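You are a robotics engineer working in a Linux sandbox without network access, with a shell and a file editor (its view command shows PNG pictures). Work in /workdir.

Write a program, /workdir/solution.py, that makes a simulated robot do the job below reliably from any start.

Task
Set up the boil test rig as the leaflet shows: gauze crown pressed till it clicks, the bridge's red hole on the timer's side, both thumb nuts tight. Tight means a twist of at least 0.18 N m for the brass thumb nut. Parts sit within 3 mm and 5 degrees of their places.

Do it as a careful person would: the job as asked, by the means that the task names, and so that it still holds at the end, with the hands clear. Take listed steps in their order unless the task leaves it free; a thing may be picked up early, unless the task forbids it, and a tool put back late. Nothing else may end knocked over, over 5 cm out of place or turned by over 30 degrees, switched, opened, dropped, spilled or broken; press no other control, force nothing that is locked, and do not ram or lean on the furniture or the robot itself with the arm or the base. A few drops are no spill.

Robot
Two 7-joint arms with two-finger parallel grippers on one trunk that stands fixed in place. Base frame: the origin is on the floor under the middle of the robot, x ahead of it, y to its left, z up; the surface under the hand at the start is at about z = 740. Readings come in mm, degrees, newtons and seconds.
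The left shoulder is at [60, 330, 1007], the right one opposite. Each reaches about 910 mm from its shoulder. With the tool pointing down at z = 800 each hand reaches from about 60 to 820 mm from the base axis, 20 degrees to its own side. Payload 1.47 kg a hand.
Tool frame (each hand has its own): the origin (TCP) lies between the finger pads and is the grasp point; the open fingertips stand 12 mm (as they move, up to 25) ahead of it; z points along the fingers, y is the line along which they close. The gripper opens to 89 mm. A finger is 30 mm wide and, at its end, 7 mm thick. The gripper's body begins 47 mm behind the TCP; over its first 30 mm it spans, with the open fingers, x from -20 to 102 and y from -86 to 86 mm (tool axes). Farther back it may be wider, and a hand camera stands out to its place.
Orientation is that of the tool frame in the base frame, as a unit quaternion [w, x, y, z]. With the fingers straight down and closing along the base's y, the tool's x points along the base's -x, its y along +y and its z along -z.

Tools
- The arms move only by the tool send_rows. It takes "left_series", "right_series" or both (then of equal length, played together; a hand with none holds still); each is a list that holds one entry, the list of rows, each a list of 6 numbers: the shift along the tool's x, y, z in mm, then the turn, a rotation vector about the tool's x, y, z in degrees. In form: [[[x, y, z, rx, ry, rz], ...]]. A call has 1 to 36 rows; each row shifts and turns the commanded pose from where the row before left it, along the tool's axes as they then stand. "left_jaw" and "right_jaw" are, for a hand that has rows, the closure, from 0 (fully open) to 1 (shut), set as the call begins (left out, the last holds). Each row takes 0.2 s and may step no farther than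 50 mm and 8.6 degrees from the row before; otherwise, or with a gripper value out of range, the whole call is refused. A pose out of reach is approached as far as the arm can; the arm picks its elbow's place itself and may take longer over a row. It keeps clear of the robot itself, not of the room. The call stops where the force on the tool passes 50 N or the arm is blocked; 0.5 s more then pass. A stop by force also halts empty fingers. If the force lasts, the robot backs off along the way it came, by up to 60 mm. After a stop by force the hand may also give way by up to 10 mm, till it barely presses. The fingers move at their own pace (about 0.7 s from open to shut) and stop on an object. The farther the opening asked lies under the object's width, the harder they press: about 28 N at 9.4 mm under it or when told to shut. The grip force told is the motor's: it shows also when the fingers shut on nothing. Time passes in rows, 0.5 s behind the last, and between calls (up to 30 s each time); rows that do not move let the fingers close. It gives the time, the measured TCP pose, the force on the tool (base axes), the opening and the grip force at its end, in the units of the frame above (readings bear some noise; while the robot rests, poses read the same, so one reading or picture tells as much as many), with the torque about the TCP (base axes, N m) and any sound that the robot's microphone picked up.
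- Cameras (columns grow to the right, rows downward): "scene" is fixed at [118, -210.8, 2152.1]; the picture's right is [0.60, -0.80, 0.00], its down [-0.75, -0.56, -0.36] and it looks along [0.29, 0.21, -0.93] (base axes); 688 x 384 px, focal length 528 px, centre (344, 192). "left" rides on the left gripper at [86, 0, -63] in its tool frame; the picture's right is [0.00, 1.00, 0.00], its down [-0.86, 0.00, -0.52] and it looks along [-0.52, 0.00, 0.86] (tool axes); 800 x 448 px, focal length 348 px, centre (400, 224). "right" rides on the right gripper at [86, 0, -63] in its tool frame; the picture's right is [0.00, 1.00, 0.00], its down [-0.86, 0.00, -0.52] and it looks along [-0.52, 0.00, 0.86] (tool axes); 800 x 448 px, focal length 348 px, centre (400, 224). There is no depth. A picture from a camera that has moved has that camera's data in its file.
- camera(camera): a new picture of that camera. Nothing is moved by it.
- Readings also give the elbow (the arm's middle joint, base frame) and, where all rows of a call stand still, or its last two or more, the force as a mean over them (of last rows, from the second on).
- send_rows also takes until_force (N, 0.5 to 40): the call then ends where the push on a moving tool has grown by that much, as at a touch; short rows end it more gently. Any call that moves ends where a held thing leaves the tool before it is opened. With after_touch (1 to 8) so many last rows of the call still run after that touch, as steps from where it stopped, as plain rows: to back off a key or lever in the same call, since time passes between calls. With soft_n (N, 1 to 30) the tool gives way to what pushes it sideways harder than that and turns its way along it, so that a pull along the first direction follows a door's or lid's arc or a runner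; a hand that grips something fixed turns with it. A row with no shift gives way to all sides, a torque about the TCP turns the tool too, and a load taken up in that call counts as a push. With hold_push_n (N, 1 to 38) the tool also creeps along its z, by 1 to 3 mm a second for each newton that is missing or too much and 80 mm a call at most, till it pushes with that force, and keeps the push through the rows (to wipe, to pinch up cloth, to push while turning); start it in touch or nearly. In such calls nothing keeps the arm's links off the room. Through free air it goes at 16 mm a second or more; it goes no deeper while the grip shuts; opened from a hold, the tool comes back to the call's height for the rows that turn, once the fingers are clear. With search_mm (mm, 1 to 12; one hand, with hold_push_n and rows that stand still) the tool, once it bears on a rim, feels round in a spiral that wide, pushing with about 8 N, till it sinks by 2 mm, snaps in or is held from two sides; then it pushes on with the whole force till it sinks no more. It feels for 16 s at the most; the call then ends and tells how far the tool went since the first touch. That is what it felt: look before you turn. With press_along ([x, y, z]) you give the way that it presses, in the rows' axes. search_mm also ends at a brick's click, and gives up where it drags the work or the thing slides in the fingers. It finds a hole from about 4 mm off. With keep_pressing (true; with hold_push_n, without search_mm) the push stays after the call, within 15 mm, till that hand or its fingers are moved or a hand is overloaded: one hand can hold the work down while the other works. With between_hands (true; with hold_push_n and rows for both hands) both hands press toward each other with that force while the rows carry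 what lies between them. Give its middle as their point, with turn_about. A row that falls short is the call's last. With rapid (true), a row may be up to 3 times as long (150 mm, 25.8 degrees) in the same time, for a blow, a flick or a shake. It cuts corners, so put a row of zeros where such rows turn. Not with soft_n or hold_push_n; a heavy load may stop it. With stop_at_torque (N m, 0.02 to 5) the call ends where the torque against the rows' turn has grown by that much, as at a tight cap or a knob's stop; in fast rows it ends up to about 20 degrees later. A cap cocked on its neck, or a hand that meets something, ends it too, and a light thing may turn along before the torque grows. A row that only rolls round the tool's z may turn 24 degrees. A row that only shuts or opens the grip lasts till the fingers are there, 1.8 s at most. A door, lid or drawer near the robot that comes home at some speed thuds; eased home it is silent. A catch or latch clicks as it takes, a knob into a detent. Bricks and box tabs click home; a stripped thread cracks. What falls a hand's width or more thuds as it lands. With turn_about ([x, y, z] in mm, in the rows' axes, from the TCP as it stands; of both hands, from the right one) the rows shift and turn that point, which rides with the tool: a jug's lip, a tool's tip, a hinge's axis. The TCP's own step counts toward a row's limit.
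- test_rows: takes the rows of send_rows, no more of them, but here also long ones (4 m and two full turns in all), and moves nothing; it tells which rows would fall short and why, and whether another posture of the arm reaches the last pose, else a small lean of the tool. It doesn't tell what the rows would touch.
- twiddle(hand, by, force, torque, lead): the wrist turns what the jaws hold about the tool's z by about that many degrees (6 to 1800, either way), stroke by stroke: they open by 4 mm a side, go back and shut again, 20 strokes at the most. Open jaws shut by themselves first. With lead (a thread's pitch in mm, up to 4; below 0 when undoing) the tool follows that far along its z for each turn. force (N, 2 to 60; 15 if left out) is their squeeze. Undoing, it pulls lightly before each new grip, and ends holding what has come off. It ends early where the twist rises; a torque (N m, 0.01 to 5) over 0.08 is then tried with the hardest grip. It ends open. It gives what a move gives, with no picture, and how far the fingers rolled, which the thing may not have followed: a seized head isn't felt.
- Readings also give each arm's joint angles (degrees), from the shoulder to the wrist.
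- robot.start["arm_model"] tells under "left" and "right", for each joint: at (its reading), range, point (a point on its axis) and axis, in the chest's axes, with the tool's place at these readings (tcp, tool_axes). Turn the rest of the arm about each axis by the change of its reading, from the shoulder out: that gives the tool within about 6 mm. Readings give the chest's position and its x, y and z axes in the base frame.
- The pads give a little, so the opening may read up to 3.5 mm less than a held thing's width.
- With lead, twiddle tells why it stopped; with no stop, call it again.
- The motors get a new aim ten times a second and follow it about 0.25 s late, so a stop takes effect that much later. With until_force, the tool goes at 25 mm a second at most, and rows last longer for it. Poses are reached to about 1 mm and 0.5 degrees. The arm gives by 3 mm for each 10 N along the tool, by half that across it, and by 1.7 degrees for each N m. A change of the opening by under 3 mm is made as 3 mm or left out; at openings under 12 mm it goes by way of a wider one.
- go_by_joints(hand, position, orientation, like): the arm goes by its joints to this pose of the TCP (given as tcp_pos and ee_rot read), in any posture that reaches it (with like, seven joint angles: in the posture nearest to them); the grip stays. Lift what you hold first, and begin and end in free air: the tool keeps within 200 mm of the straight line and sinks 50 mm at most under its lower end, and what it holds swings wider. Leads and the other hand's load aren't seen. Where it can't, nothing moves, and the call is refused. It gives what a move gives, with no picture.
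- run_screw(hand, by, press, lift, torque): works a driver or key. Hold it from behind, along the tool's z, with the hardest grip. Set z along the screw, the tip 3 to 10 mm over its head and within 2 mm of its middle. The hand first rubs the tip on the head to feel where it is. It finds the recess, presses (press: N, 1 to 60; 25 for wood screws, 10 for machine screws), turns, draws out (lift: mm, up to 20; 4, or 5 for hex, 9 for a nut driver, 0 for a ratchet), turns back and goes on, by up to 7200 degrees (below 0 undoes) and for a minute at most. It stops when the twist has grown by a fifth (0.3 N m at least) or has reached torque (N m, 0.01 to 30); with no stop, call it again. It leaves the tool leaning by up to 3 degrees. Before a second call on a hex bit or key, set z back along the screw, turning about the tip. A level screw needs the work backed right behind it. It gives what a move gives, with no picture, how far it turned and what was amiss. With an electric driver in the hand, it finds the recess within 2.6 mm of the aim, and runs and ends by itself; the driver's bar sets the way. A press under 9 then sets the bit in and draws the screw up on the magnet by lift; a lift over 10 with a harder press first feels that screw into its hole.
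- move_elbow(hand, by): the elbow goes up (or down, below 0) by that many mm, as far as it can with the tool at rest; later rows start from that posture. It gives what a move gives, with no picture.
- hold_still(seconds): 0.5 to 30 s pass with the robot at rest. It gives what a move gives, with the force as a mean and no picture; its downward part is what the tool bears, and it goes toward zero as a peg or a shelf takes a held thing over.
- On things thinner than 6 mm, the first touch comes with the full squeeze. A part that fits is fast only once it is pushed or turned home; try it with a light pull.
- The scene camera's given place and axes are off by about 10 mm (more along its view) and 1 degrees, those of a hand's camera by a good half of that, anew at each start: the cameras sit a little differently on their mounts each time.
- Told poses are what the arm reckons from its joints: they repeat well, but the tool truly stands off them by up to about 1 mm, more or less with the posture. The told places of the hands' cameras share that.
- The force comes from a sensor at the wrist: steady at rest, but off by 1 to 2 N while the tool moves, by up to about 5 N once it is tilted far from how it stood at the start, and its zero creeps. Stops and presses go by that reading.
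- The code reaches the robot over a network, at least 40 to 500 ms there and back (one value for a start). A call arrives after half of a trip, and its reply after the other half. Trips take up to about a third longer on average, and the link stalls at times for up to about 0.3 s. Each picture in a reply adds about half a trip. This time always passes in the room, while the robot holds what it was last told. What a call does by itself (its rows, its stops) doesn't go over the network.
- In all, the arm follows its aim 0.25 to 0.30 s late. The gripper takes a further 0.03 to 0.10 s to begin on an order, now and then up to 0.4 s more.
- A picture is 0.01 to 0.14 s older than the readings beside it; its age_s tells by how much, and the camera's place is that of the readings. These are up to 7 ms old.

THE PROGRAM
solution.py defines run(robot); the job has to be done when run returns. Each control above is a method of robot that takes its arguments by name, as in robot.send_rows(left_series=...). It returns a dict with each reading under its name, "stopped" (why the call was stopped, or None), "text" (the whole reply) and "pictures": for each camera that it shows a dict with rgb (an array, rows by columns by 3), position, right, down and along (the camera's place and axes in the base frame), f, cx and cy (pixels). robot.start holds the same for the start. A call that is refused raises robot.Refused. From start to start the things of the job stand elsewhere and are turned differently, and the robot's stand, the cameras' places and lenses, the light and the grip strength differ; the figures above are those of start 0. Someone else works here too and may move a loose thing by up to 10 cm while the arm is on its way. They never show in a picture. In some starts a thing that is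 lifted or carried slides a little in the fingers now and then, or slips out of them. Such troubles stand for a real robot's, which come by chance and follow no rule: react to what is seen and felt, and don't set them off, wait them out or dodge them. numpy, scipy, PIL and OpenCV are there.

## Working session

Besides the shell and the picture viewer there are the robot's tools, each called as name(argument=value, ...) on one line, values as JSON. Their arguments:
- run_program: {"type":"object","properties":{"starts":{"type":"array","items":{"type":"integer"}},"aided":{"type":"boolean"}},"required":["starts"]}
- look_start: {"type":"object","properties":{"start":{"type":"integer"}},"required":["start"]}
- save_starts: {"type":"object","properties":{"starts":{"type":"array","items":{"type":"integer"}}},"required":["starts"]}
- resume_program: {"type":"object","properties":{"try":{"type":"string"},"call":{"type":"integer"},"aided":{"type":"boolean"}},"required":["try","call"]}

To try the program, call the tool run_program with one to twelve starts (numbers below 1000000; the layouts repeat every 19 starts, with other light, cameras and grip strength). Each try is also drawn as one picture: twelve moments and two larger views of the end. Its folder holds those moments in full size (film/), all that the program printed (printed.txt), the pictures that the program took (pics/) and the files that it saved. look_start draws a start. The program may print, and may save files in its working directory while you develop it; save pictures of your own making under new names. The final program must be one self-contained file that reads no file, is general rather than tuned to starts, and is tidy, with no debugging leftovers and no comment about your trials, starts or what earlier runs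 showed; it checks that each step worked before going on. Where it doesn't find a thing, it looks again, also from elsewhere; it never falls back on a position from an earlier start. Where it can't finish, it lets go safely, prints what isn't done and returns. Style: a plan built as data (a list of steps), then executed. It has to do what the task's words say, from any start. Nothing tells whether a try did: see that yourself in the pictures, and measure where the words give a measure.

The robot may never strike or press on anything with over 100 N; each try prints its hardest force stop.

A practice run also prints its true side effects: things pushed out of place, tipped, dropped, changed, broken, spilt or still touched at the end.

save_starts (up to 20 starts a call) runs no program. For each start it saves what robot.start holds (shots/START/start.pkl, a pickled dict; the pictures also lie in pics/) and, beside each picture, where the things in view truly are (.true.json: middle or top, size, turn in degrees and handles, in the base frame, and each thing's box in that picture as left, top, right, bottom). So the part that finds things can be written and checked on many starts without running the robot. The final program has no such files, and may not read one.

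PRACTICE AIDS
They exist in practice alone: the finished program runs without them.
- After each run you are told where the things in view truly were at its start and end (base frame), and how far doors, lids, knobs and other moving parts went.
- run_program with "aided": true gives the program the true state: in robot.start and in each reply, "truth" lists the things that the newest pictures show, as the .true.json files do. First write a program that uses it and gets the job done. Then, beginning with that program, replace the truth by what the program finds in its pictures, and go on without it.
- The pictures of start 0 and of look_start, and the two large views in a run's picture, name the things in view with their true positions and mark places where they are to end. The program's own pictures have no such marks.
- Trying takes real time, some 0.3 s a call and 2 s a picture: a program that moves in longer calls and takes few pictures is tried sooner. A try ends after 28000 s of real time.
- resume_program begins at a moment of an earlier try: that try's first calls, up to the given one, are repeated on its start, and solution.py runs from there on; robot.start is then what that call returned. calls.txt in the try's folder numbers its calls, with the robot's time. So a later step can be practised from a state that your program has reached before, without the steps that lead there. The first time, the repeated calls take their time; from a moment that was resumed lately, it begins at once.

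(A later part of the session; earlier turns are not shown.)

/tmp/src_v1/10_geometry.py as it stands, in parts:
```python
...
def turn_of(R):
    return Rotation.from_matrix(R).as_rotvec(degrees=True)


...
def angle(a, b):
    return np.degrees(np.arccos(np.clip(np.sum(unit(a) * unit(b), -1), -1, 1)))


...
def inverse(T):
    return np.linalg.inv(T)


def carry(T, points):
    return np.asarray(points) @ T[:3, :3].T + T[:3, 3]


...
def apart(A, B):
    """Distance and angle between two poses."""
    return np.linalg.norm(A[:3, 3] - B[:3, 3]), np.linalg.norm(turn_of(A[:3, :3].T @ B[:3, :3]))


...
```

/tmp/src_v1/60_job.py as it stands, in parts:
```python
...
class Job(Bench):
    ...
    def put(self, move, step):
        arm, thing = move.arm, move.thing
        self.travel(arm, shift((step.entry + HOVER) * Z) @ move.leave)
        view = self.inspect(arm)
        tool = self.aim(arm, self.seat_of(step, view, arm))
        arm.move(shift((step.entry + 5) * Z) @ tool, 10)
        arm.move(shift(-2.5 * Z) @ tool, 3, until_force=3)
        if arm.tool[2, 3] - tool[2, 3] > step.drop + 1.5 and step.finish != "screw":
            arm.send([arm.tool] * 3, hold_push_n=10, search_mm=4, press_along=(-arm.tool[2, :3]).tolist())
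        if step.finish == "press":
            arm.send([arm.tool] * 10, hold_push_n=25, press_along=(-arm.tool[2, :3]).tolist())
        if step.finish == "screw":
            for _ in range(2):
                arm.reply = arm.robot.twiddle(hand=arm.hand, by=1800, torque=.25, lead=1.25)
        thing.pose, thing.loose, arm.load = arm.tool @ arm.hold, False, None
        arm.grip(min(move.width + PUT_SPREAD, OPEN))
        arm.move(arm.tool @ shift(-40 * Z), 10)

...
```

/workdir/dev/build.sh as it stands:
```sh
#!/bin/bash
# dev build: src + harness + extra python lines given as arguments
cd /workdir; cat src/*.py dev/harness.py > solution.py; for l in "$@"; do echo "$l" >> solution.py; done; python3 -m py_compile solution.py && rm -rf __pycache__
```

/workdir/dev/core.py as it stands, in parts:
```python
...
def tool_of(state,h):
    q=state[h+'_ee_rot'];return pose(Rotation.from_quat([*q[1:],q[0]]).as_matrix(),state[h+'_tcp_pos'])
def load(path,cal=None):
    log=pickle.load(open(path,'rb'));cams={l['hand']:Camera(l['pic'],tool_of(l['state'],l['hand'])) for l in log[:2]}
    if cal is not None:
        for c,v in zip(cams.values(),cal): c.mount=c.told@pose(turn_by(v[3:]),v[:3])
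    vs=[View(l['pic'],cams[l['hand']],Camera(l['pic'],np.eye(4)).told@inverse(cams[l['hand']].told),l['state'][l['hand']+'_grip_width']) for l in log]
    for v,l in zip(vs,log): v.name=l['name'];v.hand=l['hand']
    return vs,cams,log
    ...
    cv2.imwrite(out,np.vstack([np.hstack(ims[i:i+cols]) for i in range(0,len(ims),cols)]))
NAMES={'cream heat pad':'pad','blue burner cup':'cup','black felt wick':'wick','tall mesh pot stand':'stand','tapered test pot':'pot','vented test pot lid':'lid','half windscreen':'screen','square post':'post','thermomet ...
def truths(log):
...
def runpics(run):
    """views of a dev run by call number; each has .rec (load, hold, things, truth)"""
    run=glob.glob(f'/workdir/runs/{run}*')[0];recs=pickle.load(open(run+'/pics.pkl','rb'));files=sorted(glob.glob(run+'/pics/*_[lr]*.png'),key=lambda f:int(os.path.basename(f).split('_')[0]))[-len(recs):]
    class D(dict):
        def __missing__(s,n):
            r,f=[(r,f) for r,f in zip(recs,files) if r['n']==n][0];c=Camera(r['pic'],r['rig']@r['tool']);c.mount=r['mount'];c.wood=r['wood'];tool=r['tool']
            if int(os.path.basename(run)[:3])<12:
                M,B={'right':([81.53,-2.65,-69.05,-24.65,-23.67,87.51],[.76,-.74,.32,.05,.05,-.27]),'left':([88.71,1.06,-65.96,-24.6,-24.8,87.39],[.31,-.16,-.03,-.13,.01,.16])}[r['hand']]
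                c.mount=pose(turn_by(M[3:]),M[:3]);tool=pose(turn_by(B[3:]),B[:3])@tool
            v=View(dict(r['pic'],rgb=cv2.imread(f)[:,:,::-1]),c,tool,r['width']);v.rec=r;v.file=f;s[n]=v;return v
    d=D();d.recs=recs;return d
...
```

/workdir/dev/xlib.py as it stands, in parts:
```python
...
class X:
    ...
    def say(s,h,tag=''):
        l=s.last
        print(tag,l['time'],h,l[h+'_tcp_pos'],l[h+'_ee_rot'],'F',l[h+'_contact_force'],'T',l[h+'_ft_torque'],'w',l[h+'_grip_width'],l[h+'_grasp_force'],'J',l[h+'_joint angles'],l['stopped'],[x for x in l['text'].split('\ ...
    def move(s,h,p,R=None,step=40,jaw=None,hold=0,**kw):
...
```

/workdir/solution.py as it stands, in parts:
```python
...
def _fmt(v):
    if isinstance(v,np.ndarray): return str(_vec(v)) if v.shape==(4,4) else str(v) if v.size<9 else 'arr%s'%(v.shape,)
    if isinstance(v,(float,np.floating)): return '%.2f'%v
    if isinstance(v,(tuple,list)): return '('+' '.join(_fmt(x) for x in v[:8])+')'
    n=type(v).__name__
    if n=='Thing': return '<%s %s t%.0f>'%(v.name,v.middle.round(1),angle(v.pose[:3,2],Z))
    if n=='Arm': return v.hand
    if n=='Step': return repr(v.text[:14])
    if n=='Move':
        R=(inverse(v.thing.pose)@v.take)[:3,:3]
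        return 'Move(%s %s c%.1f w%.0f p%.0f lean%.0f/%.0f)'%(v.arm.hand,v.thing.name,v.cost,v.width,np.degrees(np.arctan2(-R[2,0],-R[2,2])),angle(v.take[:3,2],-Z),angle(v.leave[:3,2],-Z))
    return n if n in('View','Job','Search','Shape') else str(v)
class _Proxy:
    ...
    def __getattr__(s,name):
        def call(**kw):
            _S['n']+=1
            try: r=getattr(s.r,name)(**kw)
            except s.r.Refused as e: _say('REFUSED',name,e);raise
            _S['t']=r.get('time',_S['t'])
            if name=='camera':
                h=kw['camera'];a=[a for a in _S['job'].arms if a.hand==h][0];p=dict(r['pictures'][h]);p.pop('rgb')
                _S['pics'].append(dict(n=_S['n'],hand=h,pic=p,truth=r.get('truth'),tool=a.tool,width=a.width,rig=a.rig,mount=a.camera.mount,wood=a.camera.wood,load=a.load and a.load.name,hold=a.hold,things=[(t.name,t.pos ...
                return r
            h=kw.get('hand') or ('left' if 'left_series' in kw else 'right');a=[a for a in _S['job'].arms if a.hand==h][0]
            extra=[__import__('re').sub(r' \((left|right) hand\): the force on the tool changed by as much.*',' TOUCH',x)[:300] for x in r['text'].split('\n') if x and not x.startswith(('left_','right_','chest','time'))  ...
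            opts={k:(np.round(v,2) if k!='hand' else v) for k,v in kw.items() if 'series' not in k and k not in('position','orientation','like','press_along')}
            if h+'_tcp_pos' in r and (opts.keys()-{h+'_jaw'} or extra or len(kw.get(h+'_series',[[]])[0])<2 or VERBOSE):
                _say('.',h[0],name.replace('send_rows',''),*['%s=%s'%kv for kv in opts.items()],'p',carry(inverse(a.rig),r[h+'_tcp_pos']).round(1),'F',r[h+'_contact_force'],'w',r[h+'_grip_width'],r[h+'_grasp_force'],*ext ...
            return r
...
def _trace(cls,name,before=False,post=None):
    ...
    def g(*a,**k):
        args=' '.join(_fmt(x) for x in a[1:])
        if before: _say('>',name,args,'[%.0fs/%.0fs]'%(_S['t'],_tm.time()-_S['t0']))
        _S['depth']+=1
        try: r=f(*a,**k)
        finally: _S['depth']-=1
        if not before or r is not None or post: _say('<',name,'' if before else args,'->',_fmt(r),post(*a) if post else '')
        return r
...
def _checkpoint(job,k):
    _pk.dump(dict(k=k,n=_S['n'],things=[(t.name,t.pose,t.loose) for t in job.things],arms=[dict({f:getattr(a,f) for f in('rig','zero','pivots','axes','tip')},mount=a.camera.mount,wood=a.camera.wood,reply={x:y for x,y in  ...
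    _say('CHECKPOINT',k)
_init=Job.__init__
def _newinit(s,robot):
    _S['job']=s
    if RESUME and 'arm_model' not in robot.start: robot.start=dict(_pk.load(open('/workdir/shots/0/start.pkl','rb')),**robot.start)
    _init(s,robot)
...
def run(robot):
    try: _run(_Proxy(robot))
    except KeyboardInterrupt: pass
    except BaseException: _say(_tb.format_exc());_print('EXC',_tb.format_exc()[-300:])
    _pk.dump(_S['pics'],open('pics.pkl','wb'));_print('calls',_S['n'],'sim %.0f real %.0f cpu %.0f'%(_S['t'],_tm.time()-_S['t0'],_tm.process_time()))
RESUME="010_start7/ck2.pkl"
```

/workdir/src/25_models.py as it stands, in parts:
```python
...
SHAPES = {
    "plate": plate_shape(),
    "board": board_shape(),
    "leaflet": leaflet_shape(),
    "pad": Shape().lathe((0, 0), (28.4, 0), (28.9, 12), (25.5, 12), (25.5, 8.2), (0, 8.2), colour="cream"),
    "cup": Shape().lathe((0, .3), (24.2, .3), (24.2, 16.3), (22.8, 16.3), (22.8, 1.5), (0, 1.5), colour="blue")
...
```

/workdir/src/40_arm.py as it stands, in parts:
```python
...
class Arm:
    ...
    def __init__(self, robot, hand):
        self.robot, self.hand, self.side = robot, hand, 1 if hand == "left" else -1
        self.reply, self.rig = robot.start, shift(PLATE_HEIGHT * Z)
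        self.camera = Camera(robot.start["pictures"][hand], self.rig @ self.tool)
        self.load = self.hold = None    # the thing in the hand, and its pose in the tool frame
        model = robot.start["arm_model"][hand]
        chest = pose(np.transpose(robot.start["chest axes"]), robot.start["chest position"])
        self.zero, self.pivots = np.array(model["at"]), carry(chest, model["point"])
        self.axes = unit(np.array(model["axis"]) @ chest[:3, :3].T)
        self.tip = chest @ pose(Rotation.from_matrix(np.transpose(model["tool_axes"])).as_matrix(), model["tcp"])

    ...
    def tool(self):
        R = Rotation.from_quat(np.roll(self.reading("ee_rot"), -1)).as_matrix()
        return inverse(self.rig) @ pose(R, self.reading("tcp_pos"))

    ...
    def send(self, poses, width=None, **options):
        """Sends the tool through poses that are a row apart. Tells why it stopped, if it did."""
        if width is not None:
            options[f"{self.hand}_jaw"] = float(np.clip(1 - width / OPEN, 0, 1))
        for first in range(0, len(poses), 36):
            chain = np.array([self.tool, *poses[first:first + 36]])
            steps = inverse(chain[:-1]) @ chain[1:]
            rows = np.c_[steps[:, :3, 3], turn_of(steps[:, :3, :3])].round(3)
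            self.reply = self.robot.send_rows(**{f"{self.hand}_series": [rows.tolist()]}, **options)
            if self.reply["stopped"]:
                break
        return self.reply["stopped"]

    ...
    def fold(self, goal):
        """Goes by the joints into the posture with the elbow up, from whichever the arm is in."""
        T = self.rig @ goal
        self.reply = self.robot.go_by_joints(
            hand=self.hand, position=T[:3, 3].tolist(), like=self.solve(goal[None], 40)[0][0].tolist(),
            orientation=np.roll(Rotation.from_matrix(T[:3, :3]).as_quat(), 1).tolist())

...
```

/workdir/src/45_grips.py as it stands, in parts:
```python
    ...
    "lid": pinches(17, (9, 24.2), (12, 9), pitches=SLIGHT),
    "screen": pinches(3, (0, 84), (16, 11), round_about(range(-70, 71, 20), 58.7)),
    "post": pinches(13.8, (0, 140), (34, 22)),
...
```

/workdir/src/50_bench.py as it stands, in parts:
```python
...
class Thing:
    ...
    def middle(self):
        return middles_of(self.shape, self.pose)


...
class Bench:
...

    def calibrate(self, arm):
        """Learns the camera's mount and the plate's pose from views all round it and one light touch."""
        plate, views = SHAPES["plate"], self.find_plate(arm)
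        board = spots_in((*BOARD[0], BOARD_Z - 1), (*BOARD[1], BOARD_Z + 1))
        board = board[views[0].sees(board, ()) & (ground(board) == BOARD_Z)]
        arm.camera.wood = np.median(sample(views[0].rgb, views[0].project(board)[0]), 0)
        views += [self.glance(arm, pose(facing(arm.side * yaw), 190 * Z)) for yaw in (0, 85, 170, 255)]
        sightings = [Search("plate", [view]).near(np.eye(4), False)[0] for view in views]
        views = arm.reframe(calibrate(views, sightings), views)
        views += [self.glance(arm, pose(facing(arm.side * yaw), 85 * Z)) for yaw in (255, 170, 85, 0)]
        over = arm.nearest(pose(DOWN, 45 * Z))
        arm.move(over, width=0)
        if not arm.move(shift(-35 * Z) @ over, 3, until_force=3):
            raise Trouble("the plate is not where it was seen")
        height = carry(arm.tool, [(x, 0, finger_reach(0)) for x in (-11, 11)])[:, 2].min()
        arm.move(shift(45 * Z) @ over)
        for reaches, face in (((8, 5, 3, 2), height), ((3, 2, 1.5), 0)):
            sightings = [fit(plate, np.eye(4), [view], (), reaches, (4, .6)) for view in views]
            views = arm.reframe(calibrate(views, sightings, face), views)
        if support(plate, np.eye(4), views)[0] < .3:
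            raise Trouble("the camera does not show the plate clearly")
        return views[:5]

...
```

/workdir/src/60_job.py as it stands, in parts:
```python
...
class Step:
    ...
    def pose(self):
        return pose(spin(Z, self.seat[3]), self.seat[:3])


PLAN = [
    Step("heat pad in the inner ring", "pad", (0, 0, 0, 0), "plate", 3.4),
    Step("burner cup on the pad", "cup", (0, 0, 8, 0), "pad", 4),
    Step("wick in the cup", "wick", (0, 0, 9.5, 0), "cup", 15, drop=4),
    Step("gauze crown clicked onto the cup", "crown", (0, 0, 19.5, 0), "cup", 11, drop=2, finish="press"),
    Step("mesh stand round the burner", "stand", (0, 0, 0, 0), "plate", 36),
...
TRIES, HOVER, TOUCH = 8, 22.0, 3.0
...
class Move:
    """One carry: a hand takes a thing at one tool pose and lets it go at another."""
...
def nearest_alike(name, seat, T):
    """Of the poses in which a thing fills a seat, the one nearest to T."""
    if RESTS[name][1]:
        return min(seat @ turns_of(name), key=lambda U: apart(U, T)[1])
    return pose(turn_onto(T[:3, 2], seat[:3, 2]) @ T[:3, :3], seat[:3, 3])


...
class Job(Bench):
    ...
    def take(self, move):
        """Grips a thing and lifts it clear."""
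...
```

```bash
cd /workdir; sed -i 's/"screen": pinches(3, (0, 84), (16, 11), /"screen": pinches(3, (0, 84), (16, 11, 8), /' src/45_grips.py; cat > dev/harness.py <<'E'


# ================= dev harness
import pickle as _pk, time as _tm, traceback as _tb, sys as _sys, os as _os, re as _re
np.set_printoptions(precision=1,suppress=True,linewidth=250)
_log=open('log.txt','w');_S=dict(n=0,depth=0,t0=_tm.time(),pics=[],job=None,t=0,truth=None,sup=[])
_NAMES={'cream heat pad':'pad','blue burner cup':'cup','black felt wick':'wick','tall mesh pot stand':'stand','tapered test pot':'pot','vented test pot lid':'lid','half windscreen':'screen','square post':'post','thermometer bridge':'bridge','blue dial thermometer':'blue','red dial thermometer':'red','yellow timer':'timer','gauze crown':'crown','brass thumb nut':'nut'}
def _say(*a): _log.write(_re.sub(r'(?<=\S) +',' ',('%4d %s'%(_S['n'],' '*_S['depth'])+' '.join(map(str,a)))).replace('[ ','[')+'\n');_log.flush()
_print=print
def print(*a):
    _say('PRINT',*a)
    if a[0]!='Done:': _print(*[str(x)[:160] for x in a])
def _vec(T): return np.r_[T[:3,3],turn_of(T[:3,:3])]
def _err(name,T):
    s=SHAPES[name].skin;c=carry(_S['job'].arms[0].rig@T,(s.min(0)+s.max(0))/2);ts=[t for t in _S['truth'] or [] if _NAMES.get(t['name'])==name]
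    if not ts: return ''
    t=min(ts,key=lambda t:np.linalg.norm(c-t['centre']));return 'err%s t%.0f/%d'%((c-t['centre']).round(1),angle(T[:3,2],Z),t['tilt'])
def _fmt(v):
    if isinstance(v,np.ndarray): return str(_vec(v)) if v.shape==(4,4) else str(v) if v.size<9 else 'arr%s'%(v.shape,)
    if isinstance(v,(float,np.floating)): return '%.2f'%v
    if isinstance(v,(tuple,list)): return '('+' '.join(_fmt(x) for x in v[:8])+')'
    n=type(v).__name__
    if n=='Thing': return '<%s %s t%.0f>'%(v.name,v.middle.round(1),angle(v.pose[:3,2],Z))
    if n=='Arm': return v.hand
    if n=='Step': return repr(v.text[:14])
    if n=='Move':
        R=(inverse(v.thing.pose)@v.take)[:3,:3]
        return 'Move(%s %s c%.1f w%.0f p%.0f lean%.0f/%.0f %s)'%(v.arm.hand,v.thing.name,v.cost,v.width,np.degrees(np.arctan2(-R[2,0],-R[2,2])),angle(v.take[:3,2],-Z),angle(v.leave[:3,2],-Z),'seat' if v.seats else 'STAGE')
    return n if n in('View','Job','Search','Shape') else str(v)
class _Proxy:
    def __init__(s,r): s.r=r;s.start=r.start;s.Refused=r.Refused
    def __getattr__(s,name):
        def call(**kw):
            _S['n']+=1
            try: r=getattr(s.r,name)(**kw)
            except s.r.Refused as e: _say('REFUSED',name,e);raise
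            _S['t']=r.get('time',_S['t'])
            if name=='camera':
                h=kw['camera'];a=[a for a in _S['job'].arms if a.hand==h][0];p=dict(r['pictures'][h]);p.pop('rgb');_S['truth']=r.get('truth')
                _S['pics'].append(dict(n=_S['n'],hand=h,pic=p,truth=r.get('truth'),tool=a.tool,width=a.width,rig=a.rig,mount=a.camera.mount,wood=a.camera.wood,load=a.load and a.load.name,hold=a.hold,things=[(t.name,t.pose,t.loose) for t in _S['job'].things]))
                return r
            h=kw.get('hand') or ('left' if 'left_series' in kw else 'right');a=[a for a in _S['job'].arms if a.hand==h][0]
            extra=[_re.sub(r' \((left|right) hand\): the force on the tool changed by as much.*',' TOUCH',x)[:400] for x in r['text'].split('\n') if x and not x.startswith(('left_','right_','chest','time')) and 'joints allow a turn' not in x]
            opts={k:(np.round(v,2) if k!='hand' else v) for k,v in kw.items() if 'series' not in k and k not in('position','orientation','like','press_along','hand')}
            if h+'_tcp_pos' in r and (opts.keys()-{h+'_jaw'} or extra or r['stopped'] or len(kw.get(h+'_series',[[]])[0])<2 or VERBOSE):
                _say('.',h[0],name.replace('send_rows',''),*['%s=%s'%kv for kv in opts.items()],'p',carry(inverse(a.rig),r[h+'_tcp_pos']).round(1),'F',np.array(r[h+'_contact_force']),'w',r[h+'_grip_width'],r[h+'_grasp_force'],*extra,*(['STOPPED=',r['stopped'],'T',r[h+'_ft_torque']] if name=='twiddle' else []))
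            return r
        return call
def _trace(cls,name,before=False,post=None):
    f=getattr(cls,name,None)
    if f is None: return
    def g(*a,**k):
        args=' '.join(_fmt(x) for x in a[1:])
        if before: _say('>',name,args,'[%.0fs/%.0fs]'%(_S['t'],_tm.time()-_S['t0']))
        _S['depth']+=1;_S['sup']=[];r=None
        try: r=f(*a,**k)
        finally:
            _S['depth']-=1
            if not before or r is not None or post: _say('<',name,'' if before or post else args,_fmt(r) if r is not None and type(r).__name__!='View' else '',post(*a) if post else '',*_S['sup'][:7]);_S['sup']=[]
        return r
    setattr(cls,name,g)
_support=support
def support(shape,T,views,scene=()):
    r=_support(shape,T,views,scene);f=_sys._getframe(1)
    while f.f_code.co_name.startswith('<'): f=f.f_back
    if f.f_code.co_name in('take','calibrate'): _say('support','%.2f/%d'%r,_vec(T)[:3])
    elif f.f_code.co_name not in('belief','best'): _S['sup'].append('%.2f'%r[0]+('/%d'%r[1])*(not _S['sup']))
    return r
VERBOSE=False;RESUME=None;STOP=None
for _n in 'do take lay insert survey review tighten press'.split(): _trace(Job,_n,True)
_trace(Job,'calibrate',True,lambda j,a:'%s %s'%(_vec(a.rig),_vec(inverse(a.camera.told)@a.camera.mount)))
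_trace(Job,'locate',False,lambda j,t:_fmt(t)+_err(t.name,t.pose))
_trace(Job,'examine',False,lambda j,t,v:'')
_trace(Job,'inspect',False,lambda j,a,**k:'%s %s'%(_vec(inverse(a.hold)),_err(a.load.name,a.tool@a.hold)))
_trace(Job,'check',False,lambda j,a,t,s:_fmt(t)+' off %.1f %.1f '%apart(nearest_alike(t.name,s.pose,t.pose),t.pose)+_err(t.name,t.pose))
for _n in 'seat_of lower'.split(): _trace(Job,_n,False,lambda *a:'')
def _checkpoint(job,k):
    _pk.dump(dict(k=k,n=_S['n'],things=[(t.name,t.pose,t.loose,t.fast) for t in job.things],arms=[dict({f:getattr(a,f) for f in('rig','zero','pivots','axes','tip')},mount=a.camera.mount,wood=a.camera.wood,reply={x:y for x,y in a.reply.items() if x!='pictures'}) for a in job.arms]),open('ck%d.pkl'%k,'wb'))
    _pk.dump(_S['pics'],open('pics.pkl','wb'));_say('CHECKPOINT',k)
_init=Job.__init__
def _newinit(s,robot):
    _S['job']=s
    if RESUME: robot.start=_pk.load(open('/workdir/shots/0/start.pkl','rb'))
    _init(s,robot)
Job.__init__=_newinit
_survey=Job.survey
def _newsurvey(job):
    if not RESUME:
        _survey(job);_say(*[_fmt(t) for t in job.things]);return
    c=_pk.load(open('/workdir/runs/'+RESUME,'rb'));_S['n']=c['n'];_S['k0']=c['k']
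    job.things=[Thing(*t) for t in c['things']]
    for a,d in zip(job.arms,c['arms']):
        a.camera.mount=d.pop('mount');a.camera.wood=d.pop('wood');a.__dict__.update(d)
Job.survey=_newsurvey
_do=Job.do
def _newdo(job,step):
    k=PLAN.index(step)
    if k<_S.get('k0',0): return
    _checkpoint(job,k)
    if k==STOP: raise KeyboardInterrupt
    return _do(job,step)
Job.do=_newdo
_run=run
def run(robot):
    try: _run(_Proxy(robot))
    except KeyboardInterrupt: pass
    except BaseException: _say(_tb.format_exc());_print('EXC',_tb.format_exc()[-300:])
    _pk.dump(_S['pics'],open('pics.pkl','wb'));_print('calls',_S['n'],'sim %.0f real %.0f cpu %.0f'%(_S['t'],_tm.time()-_S['t0'],_tm.process_time()))
E
cat /tmp/plan0.txt | tail -2; dev/build.sh
```

```text
14 46s pad:r2/p0 cup:l4/p8 wic:l2/p0 cro:l2/p22 sta:l0/p4 pot:r1/p14 lid:r2/p14 scr:r3/p0 scr:l2/p0 pos:r0/p4 pos:r0/p4 bri:r2/p0 nut:l1/p0 nut:r2/p0 blu:r12/p-97w11>l6/p45 red:r0/p0 tim:r10/p4w43>l4/p22
16 54s pad:r2/p0 cup:l3/p8 wic:l3/p8 cro:l1/p4 sta:l0/p4 pot:r1/p14 lid:r1/p14 scr:r3/p0 scr:l2/p0 pos:r0/p4 pos:r0/p4 bri:r2/p0 nut:l0/p0 nut:r8/p22w29>r1/p0 blu:r12/p93w11>l6/p45 red:r13/p-61w11>r6/p45 tim:l6/p22
```

run_program(starts=[0,4,10,13], aided=true)

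```text
start 0: the program ran to its end; ended at 771 s after 306 calls; force stops 0; side effects: none; picture: runs/012_start0/film.png
truly, at the start (base frame, mm): cream heat pad middle [424.0, 417.0, 755.0], turned -118.0 degrees; blue burner cup middle [419.0, 334.0, 756.0], turned -12.0 degrees; black felt wick middle [503.0, 410.0, 763.0], turned -173.0 degrees; tall mesh pot stand middle [616.0, 389.0, 784.0], turned 75.0 degrees; tapered test pot middle [478.0, -173.0, 781.0], turned -105.0 degrees; vented test pot lid middle [448.0, -296.0, 764.0], turned 43.0 degrees; half windscreen middle [776.0, 301.0, 791.0], turned 49.0 degrees; half windscreen middle [690.0, -162.0, 794.0], turned 70.0 degrees; square post middle [580.0, -205.0, 831.0], turned -90.0 degrees; square post middle [580.0, -275.0, 831.0], turned -90.0 degrees; thermometer bridge middle [535.0, 50.0, 757.0], turned -90.0 degrees; blue dial thermometer middle [612.0, -316.0, 769.0], turned 179.0 degrees; red dial thermometer middle [721.0, -290.0, 810.0], turned -90.0 degrees; yellow timer middle [480.0, -57.0, 761.0], turned -47.0 degrees; gauze crown middle [606.0, 293.0, 760.0], turned -123.0 degrees; brass thumb nut middle [480.0, 130.0, 759.0], turned 135.0 degrees
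truly, at the end (base frame, mm): cream heat pad middle [525.0, 239.0, 780.0], turned 2.0 degrees; blue burner cup middle [419.0, 334.0, 756.0], turned -12.0 degrees; black felt wick middle [503.0, 410.0, 763.0], turned -173.0 degrees; tall mesh pot stand middle [616.0, 389.0, 784.0], turned 75.0 degrees; tapered test pot middle [478.0, -173.0, 781.0], turned -105.0 degrees; vented test pot lid middle [448.0, -296.0, 764.0], turned 43.0 degrees; half windscreen middle [776.0, 301.0, 791.0], turned 49.0 degrees; half windscreen middle [690.0, -162.0, 794.0], turned 70.0 degrees; square post middle [580.0, -205.0, 831.0], turned -90.0 degrees; square post middle [580.0, -275.0, 831.0], turned -90.0 degrees; thermometer bridge middle [535.0, 50.0, 757.0], turned -90.0 degrees; blue dial thermometer middle [615.0, -316.0, 769.0], turned 179.0 degrees; red dial thermometer middle [721.0, -290.0, 810.0], turned -90.0 degrees; yellow timer middle [480.0, -57.0, 761.0], turned -47.0 degrees; gauze crown middle [606.0, 293.0, 760.0], turned -123.0 degrees; brass thumb nut middle [480.0, 130.0, 759.0], turned 135.0 degrees
heat pad in the inner ring: no hand can get at the pad
heat pad in the inner ring: no hand can get at the pad
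heat pad in the inner ring: no hand can get at the pad
heat pad in the inner ring: the pad is not to be found
heat pad in the inner ring: the pad is not to be found
heat pad in the inner ring: no hand can get at the pad
heat pad in the inner ring: no hand can get at the pad
Gave up: it failed too often. Not done: heat pad in the inner ring; burner cup on the pad; wick in the cup; gauze crown clicked onto the cup; mesh stand round the burner; pot on the stand; lid on the 
calls 306 sim 771 real 801 cpu 203

start 4: the program ran to its end; ended at 94 s after 39 calls; force stops 0; side effects: none; picture: runs/012_start4/film.png
truly, at the start (base frame, mm): cream heat pad middle [465.0, 63.0, 758.0], turned 150.0 degrees; blue burner cup middle [419.0, 184.0, 756.0], turned 164.0 degrees; black felt wick middle [480.0, 301.0, 756.0], turned -167.0 degrees; tall mesh pot stand middle [639.0, 302.0, 779.0], turned -38.0 degrees; tapered test pot middle [449.0, -276.0, 781.0], turned -155.0 degrees; vented test pot lid middle [450.0, -422.0, 764.0], turned -67.0 degrees; half windscreen middle [709.0, 143.0, 794.0], turned 154.0 degrees; half windscreen middle [679.0, -336.0, 794.0], turned 65.0 degrees; square post middle [580.0, -355.0, 831.0], turned -90.0 degrees; square post middle [580.0, -425.0, 831.0], turned -90.0 degrees; thermometer bridge middle [535.0, -100.0, 757.0], turned -90.0 degrees; blue dial thermometer middle [656.0, -440.0, 799.0], turned -90.0 degrees; red dial thermometer middle [722.0, -440.0, 810.0], turned -90.0 degrees; yellow timer middle [550.0, -490.0, 756.0], turned -180.0 degrees; gauze crown middle [583.0, 155.0, 760.0], turned 67.0 degrees; brass thumb nut middle [470.0, -55.0, 759.0], turned -90.0 degrees
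truly, at the end (base frame, mm): cream heat pad middle [465.0, 63.0, 758.0], turned 150.0 degrees; blue burner cup middle [419.0, 184.0, 756.0], turned 164.0 degrees; black felt wick middle [480.0, 301.0, 756.0], turned -167.0 degrees; tall mesh pot stand middle [639.0, 302.0, 779.0], turned -38.0 degrees; tapered test pot middle [449.0, -276.0, 781.0], turned -155.0 degrees; vented test pot lid middle [450.0, -422.0, 764.0], turned -67.0 degrees; half windscreen middle [709.0, 143.0, 794.0], turned 154.0 degrees; half windscreen middle [679.0, -336.0, 794.0], turned 65.0 degrees; square post middle [580.0, -355.0, 831.0], turned -90.0 degrees; square post middle [580.0, -425.0, 831.0], turned -90.0 degrees; thermometer bridge middle [533.0, -88.0, 757.0], turned -100.0 degrees; blue dial thermometer middle [656.0, -440.0, 799.0], turned -90.0 degrees; red dial thermometer middle [722.0, -440.0, 810.0], turned -90.0 degrees; yellow timer middle [550.0, -490.0, 756.0], turned -180.0 degrees; gauze crown middle [583.0, 155.0, 760.0], turned 67.0 degrees; brass thumb nut middle [470.0, -55.0, 759.0], turned -90.0 degrees
Gave up: the left hand did not get where it was sent. Not done: heat pad in the inner ring; burner cup on the pad; wick in the cup; gauze crown clicked onto the cup; mesh stand round the burner; pot on the stand; lid on the 
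The hands could not be cleared: the left hand did not get where it was sent
calls 39 sim 94 real 66 cpu 7

start 10: the program ran to its end; ended at 86 s after 39 calls; force stops 0; side effects: none; picture: runs/012_start10/film.png
truly, at the start (base frame, mm): cream heat pad middle [525.0, 150.0, 758.0], turned 92.0 degrees; blue burner cup middle [533.0, 223.0, 760.0], turned -90.0 degrees; black felt wick middle [472.0, 297.0, 758.0], turned -123.0 degrees; tall mesh pot stand middle [629.0, 321.0, 784.0], turned -8.0 degrees; tapered test pot middle [498.0, -193.0, 781.0], turned 150.0 degrees; vented test pot lid middle [543.0, -403.0, 764.0], turned -78.0 degrees; half windscreen middle [752.0, 206.0, 794.0], turned 50.0 degrees; half windscreen middle [823.0, -207.0, 790.0], turned 177.0 degrees; square post middle [630.0, -305.0, 831.0], turned -90.0 degrees; square post middle [630.0, -375.0, 831.0], turned -90.0 degrees; thermometer bridge middle [585.0, -50.0, 757.0], turned -90.0 degrees; blue dial thermometer middle [686.0, -331.0, 769.0], turned -149.0 degrees; red dial thermometer middle [772.0, -390.0, 810.0], turned -90.0 degrees; yellow timer middle [662.0, -245.0, 761.0], turned 141.0 degrees; gauze crown middle [635.0, 197.0, 760.0], turned -73.0 degrees; brass thumb nut middle [509.0, 53.0, 759.0], turned -4.0 degrees
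truly, at the end (base frame, mm): cream heat pad middle [525.0, 150.0, 758.0], turned 92.0 degrees; blue burner cup middle [533.0, 223.0, 760.0], turned -90.0 degrees; black felt wick middle [472.0, 297.0, 758.0], turned -123.0 degrees; tall mesh pot stand middle [629.0, 321.0, 784.0], turned -8.0 degrees; tapered test pot middle [498.0, -193.0, 781.0], turned 150.0 degrees; vented test pot lid middle [543.0, -403.0, 764.0], turned -78.0 degrees; half windscreen middle [752.0, 206.0, 794.0], turned 50.0 degrees; half windscreen middle [823.0, -207.0, 790.0], turned 177.0 degrees; square post middle [630.0, -305.0, 831.0], turned -90.0 degrees; square post middle [630.0, -375.0, 831.0], turned -90.0 degrees; thermometer bridge middle [583.0, -34.0, 757.0], turned -101.0 degrees; blue dial thermometer middle [689.0, -329.0, 769.0], turned -149.0 degrees; red dial thermometer middle [772.0, -390.0, 810.0], turned -90.0 degrees; yellow timer middle [662.0, -245.0, 761.0], turned 141.0 degrees; gauze crown middle [635.0, 197.0, 760.0], turned -73.0 degrees; brass thumb nut middle [509.0, 53.0, 759.0], turned -4.0 degrees
Gave up: the left hand did not get where it was sent. Not done: heat pad in the inner ring; burner cup on the pad; wick in the cup; gauze crown clicked onto the cup; mesh stand round the burner; pot on the stand; lid on the 
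calls 39 sim 86 real 61 cpu 7

start 13: the program ran to its end; ended at 852 s after 346 calls; force stops 0; side effects: none; picture: runs/012_start13/film.png
truly, at the start (base frame, mm): cream heat pad middle [433.0, 235.0, 758.0], turned -90.0 degrees; blue burner cup middle [394.0, 314.0, 760.0], turned 20.0 degrees; black felt wick middle [376.0, 400.0, 759.0], turned 108.0 degrees; tall mesh pot stand middle [574.0, 272.0, 784.0], turned -133.0 degrees; tapered test pot middle [389.0, -89.0, 781.0], turned 134.0 degrees; vented test pot lid middle [462.0, -259.0, 764.0], turned 86.0 degrees; half windscreen middle [687.0, 255.0, 794.0], turned -98.0 degrees; half windscreen middle [712.0, -139.0, 791.0], turned 148.0 degrees; square post middle [530.0, -205.0, 831.0], turned -90.0 degrees; square post middle [530.0, -275.0, 831.0], turned -90.0 degrees; thermometer bridge middle [485.0, 50.0, 757.0], turned -90.0 degrees; blue dial thermometer middle [606.0, -290.0, 799.0], turned -90.0 degrees; red dial thermometer middle [582.0, -207.0, 762.0], turned 12.0 degrees; yellow timer middle [481.0, -336.0, 759.0], turned -143.0 degrees; gauze crown middle [564.0, 436.0, 758.0], turned -103.0 degrees; brass thumb nut middle [436.0, 163.0, 759.0], turned -41.0 degrees
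truly, at the end (base frame, mm): cream heat pad middle [614.0, 50.0, 768.0], turned -110.0 degrees; blue burner cup middle [614.0, 50.0, 778.0], turned 36.0 degrees; black felt wick middle [488.0, 355.0, 763.0], turned 29.0 degrees; tall mesh pot stand middle [574.0, 272.0, 784.0], turned -133.0 degrees; tapered test pot middle [389.0, -89.0, 781.0], turned 134.0 degrees; vented test pot lid middle [462.0, -259.0, 764.0], turned 86.0 degrees; half windscreen middle [687.0, 255.0, 794.0], turned -98.0 degrees; half windscreen middle [712.0, -139.0, 791.0], turned 148.0 degrees; square post middle [530.0, -205.0, 831.0], turned -90.0 degrees; square post middle [530.0, -275.0, 831.0], turned -90.0 degrees; thermometer bridge middle [485.0, 50.0, 757.0], turned -90.0 degrees; blue dial thermometer middle [606.0, -290.0, 799.0], turned -90.0 degrees; red dial thermometer middle [582.0, -207.0, 762.0], turned 12.0 degrees; yellow timer middle [481.0, -337.0, 759.0], turned -143.0 degrees; gauze crown middle [564.0, 436.0, 758.0], turned -102.0 degrees; brass thumb nut middle [436.0, 163.0, 759.0], turned -41.0 degrees
burner cup on the pad: the cup does not show where it was
wick in the cup: the wick did not come up
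wick in the cup: the wick has slid too far in the fingers
wick in the cup: the wick has slid too far in the fingers
wick in the cup: the wick has slid too far in the fingers
Gave up: it failed too often. Not done: wick in the cup; gauze crown clicked onto the cup; mesh stand round the burner; pot on the stand; lid on the pot; far windscreen in the groove; near windscreen 
calls 346 sim 852 real 955 cpu 253
```

```bash
cd /workdir; ls; ls runs | tail -20; wc -l src/*.py dev/*.py
```

```text
dev
pics
runs
shots
solution.py
src
start0
summ.py
survey
007_start2
007_start3
007_start4
007_start6
007_start7
007_start8
007_start9
008_start15
008_start16
008_start17
008_start18
009_start13
009_start8
009_start9
010_start7
011_start7
012_start0
012_start10
012_start13
012_start4
   129 src/10_geometry.py
   143 src/20_shapes.py
   153 src/25_models.py
   185 src/30_vision.py
   141 src/35_search.py
   131 src/40_arm.py
   132 src/45_grips.py
   219 src/50_bench.py
   334 src/60_job.py
    17 src/90_run.py
    46 dev/ba.py
   130 dev/core.py
    16 dev/det.py
    12 dev/det2.py
    48 dev/dims.py
   108 dev/harness.py
    53 dev/kin.py
     4 dev/lay.py
    22 dev/ortho.py
    24 dev/plan.py
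     9 dev/sheet.py
    24 dev/t.py
     9 dev/t1.py
    44 dev/xlib.py
  2133 total
```

```bash
cd /workdir; for s in 0 4; do echo == $s; ls runs/012_start$s; wc runs/012_start$s/log.txt; cut -c1-220 runs/012_start$s/log.txt | head -90; done
```

```text
== 0
calls.txt
ck0.pkl
film
film.png
log.txt
pics
pics.pkl
printed.txt
solution.py
  62  918 4971 runs/012_start0/log.txt
   0 > survey [0s/0s]
   1 . r go_by_joints p [400.2 -229.8 318.3] F [0.2 0. 0. ] w 88.8 0.0
   2 . l go_by_joints p [399.9 229.4 317.6] F [-0.9 0. 0. ] w 88.8 0.0
   2 > calibrate right [4s/2s]
  23 . r until_force=3 p [0.5 -0.2 31.1] F [0.2 0.1 0.7] w 0.0 22.4 stopped in row 7 TOUCH
  24 support 0.59/12790 [0. 0. 0.]
  24 < calibrate (View View View View View) [664.4 49.7 761.4 0. 0. 0. ] [2.3 0.8 -11. -0.1 -0.7 0.5]
  34 > calibrate left [64s/49s]
  55 . l until_force=3 p [0.1 0.3 25.5] F [0.3 0. 0.3] w 0.0 23.2 stopped in row 9 TOUCH
  56 support 0.65/12762 [0. 0. 0.]
  56 < calibrate (View View View View View) [664.9 49.3 761.8 0. 0. -0. ] [-1.8 -1.5 -4.5 0.3 -0. -0.1]
  66 <plate [-1.8 -3. -0.5] t0> <board [-36.1 -111.9 -4.8] t0> <leaflet [194.9 -42.7 111.8] t30> <bridge [-130.2 -0.6 -4.9] t0> <post [-85.2 -324.5 69.5] t0> <post [-85.7 -254.4 69.5] t0> <timer [-185.7 -106.8 0.3] t1> <
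  66 CHECKPOINT 0
  66 > do 'heat pad in th' [127s/182s]
  72 < examine ([-242.6 367.2 -0.8 -14.5 160.6 -2.6] 0.61) 
  72 < locate True <pad [-240.6 367.2 -6.6] t161>err[-0.4 -0.3 -0.1] t161/19
  72 > take Move(left pad c57.0 w58 p-135 lean28/45 STAGE) [168s/209s]
  74 support 0.74/143 [-242.2 367.1 -0.8]
  75 . l until_force=5 p [-234.1 363.9 10.6] F [-1.9 -0.2 -0.1] w 70.8 0.0
  76 . l left_jaw=0.46 p [-234.1 364. 10.8] F [-2. -0.3 0.2] w 57.2 22.9
  77 < inspect [-10.5 -6.1 -8. -58.3 -14.8 -139.2] err[-1.2 -0.5 0.2] t161/20 0.57/70 0.58 0.37 0.35 0.37 0.34
  78 . l until_force=12 p [-234.7 363.3 40.9] F [-1.9 -0.4 -0.6] w 57.2 23.3
  79 < inspect [-10.5 -6.1 -8. -58.3 -14.8 -139.2] err[-1.8 -0.2 -0.7] t161/20 0.49/91 0.52 0.42 0.46 0.22 0.24
  79 > lay left [-140. 175. 30.4 -100.8 -100.8 -41.8] 57.80 [184s/222s]
  81 . l until_force=3.0 p [-139.9 174.8 30.2] F [-0.9 -1.2 -0.4] w 57.2 23.5 stopped in row 14 TOUCH
  81 < lower 5.76 
  82 . l left_jaw=0.2 p [-139.9 174.8 30.2] F [-0.9 -1.3 -0.4] w 70.4 0.0
  89 < examine ([-140. 183.2 18.5 -81.3 45.3 47.8] 0.34) 
  89 < locate True <pad [-140.1 189.4 18.5] t90>err[-0.8 -0.2 -0.1] t90/90
  89 PRINT heat pad in the inner ring: no hand can get at the pad
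  95 < examine ([-139.9 183.2 18.6 -73.6 62.1 64.5] 0.34) 
  95 < locate True <pad [-140. 189.4 18.6] t90>err[-0.7 -0.2 0. ] t90/90
  95 PRINT heat pad in the inner ring: no hand can get at the pad
 101 < examine ([-139.9 183.2 18.3 -73.5 62. 64.6] 0.35) 
 101 < locate True <pad [-140.1 189.4 18.3] t89>err[-0.8 -0.2 -0.3] t89/90
 101 PRINT heat pad in the inner ring: no hand can get at the pad
 101 > review [231s/270s]
 129 < examine ([-140.2 184. 18.9 -74. 59. 60.6] 0.31) 
 141 < examine ([-245.2 282. -16.6 -1.8 -17.7 1.5] 0.20) 
 169 < examine ([-54.1 253. -12. 7.6 -151.3 66.1] 0.18) 
 176 < examine ([-220.1 -345.5 -5.5 -2.6 -167.6 35.8] 0.22) 
 182 < examine ([-214.3 -345. -1.4 23.4 170. -1.9] 0.19) 
 182 < locate False <pad [-212.9 -347. -11.4] t162>err[-73.3 -536.4 -29.8] t162/90
 182 PRINT heat pad in the inner ring: the pad is not to be found
 188 < examine ([-217.3 -342.1 1.9 20.2 176.5 -10. ] 0.24) 
 200 < examine ([-216.9 -347.3 2. 8.2 179.8 -0. ] 0.19) 
 228 < examine ([-215.2 -345.6 -0.3 51.8 158. 4.2] 0.23) 
 234 < examine ([-214.1 -343.8 1.9 -7.7 -175.1 7.1] 0.19) 
 240 < examine ([-337.3 -542.2 4.4 -1.5 146.5 -0.5] 0.20) 
 240 < locate False <pad [-338.8 -564.2 -3.3] t21>err[-199. -753.7 -22. ] t21/90
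 240 PRINT heat pad in the inner ring: the pad is not to be found
 246 < examine ([-349.1 -570.8 -7.4 3.7 -27.2 -15.9] 0.16) 
 258 < examine ([-386.2 -486. -4.4 -1. 145.9 1.4] 0.16) 
 287 < examine ([-219. -345.8 -10.1 -30.5 162.1 -34.6] 0.15) 
 295 < examine ([221.3 -207.7 -59.5 -40.6 9.6 21. ] 0.32) 
 295 < locate True <pad [221.5 -203.6 -54.9] t41>err[361.1 -392.9 -73.6] t41/90
 295 PRINT heat pad in the inner ring: no hand can get at the pad
 304 < examine ([218.2 -228.9 -72.5 -57.4 35.1 51. ] 0.42) 
 304 < locate True <pad [218.5 -223.4 -69.9] t65>err[358.1 -412.7 -88.6] t65/90
 304 PRINT heat pad in the inner ring: no hand can get at the pad
 304 PRINT Gave up: it failed too often. Not done: heat pad in the inner ring; burner cup on the pad; wick in the cup; gauze crown clicked onto the cup; mesh stand round the burner; pot on the stand; lid on the pot; far 
 306 . r p [-364.6 -589.7 288. ] F [-0.4 -0.7 -0.3] w 88.8 0.0
== 4
calls.txt
film
film.png
log.txt
pics
pics.pkl
printed.txt
solution.py
  11  229 1155 runs/012_start4/log.txt
   0 > survey [0s/0s]
   1 . r go_by_joints p [400.3 -230.2 318.3] F [0. -0.4 0. ] w 88.8 0.0
   2 . l go_by_joints p [400.3 230.1 317.8] F [-0.1 0. -0.5] w 88.8 0.0
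   2 > calibrate right [8s/4s]
  23 . r until_force=3 p [-0. -0.3 25.8] F [-0.1 -0.2 0.7] w 0.0 22.4 stopped in row 9 TOUCH
  24 support 0.48/12777 [0. 0. 0.]
  24 < calibrate (View View View View View) [665. -99.2 762.5 0. 0. 0.1] [-2.9 -2.2 -4.2 0.6 -0.4 -0. ]
  34 > calibrate left [72s/52s]
  38 < calibrate [660.8 -101.7 762. 0. 0. -0.4] [0. 0. -0. -0. -0. -0.]
  38 PRINT Gave up: the left hand did not get where it was sent. Not done: heat pad in the inner ring; burner cup on the pad; wick in the cup; gauze crown clicked onto the cup; mesh stand round the burner; pot on the sta
  39 PRINT The hands could not be cleared: the left hand did not get where it was sent
```

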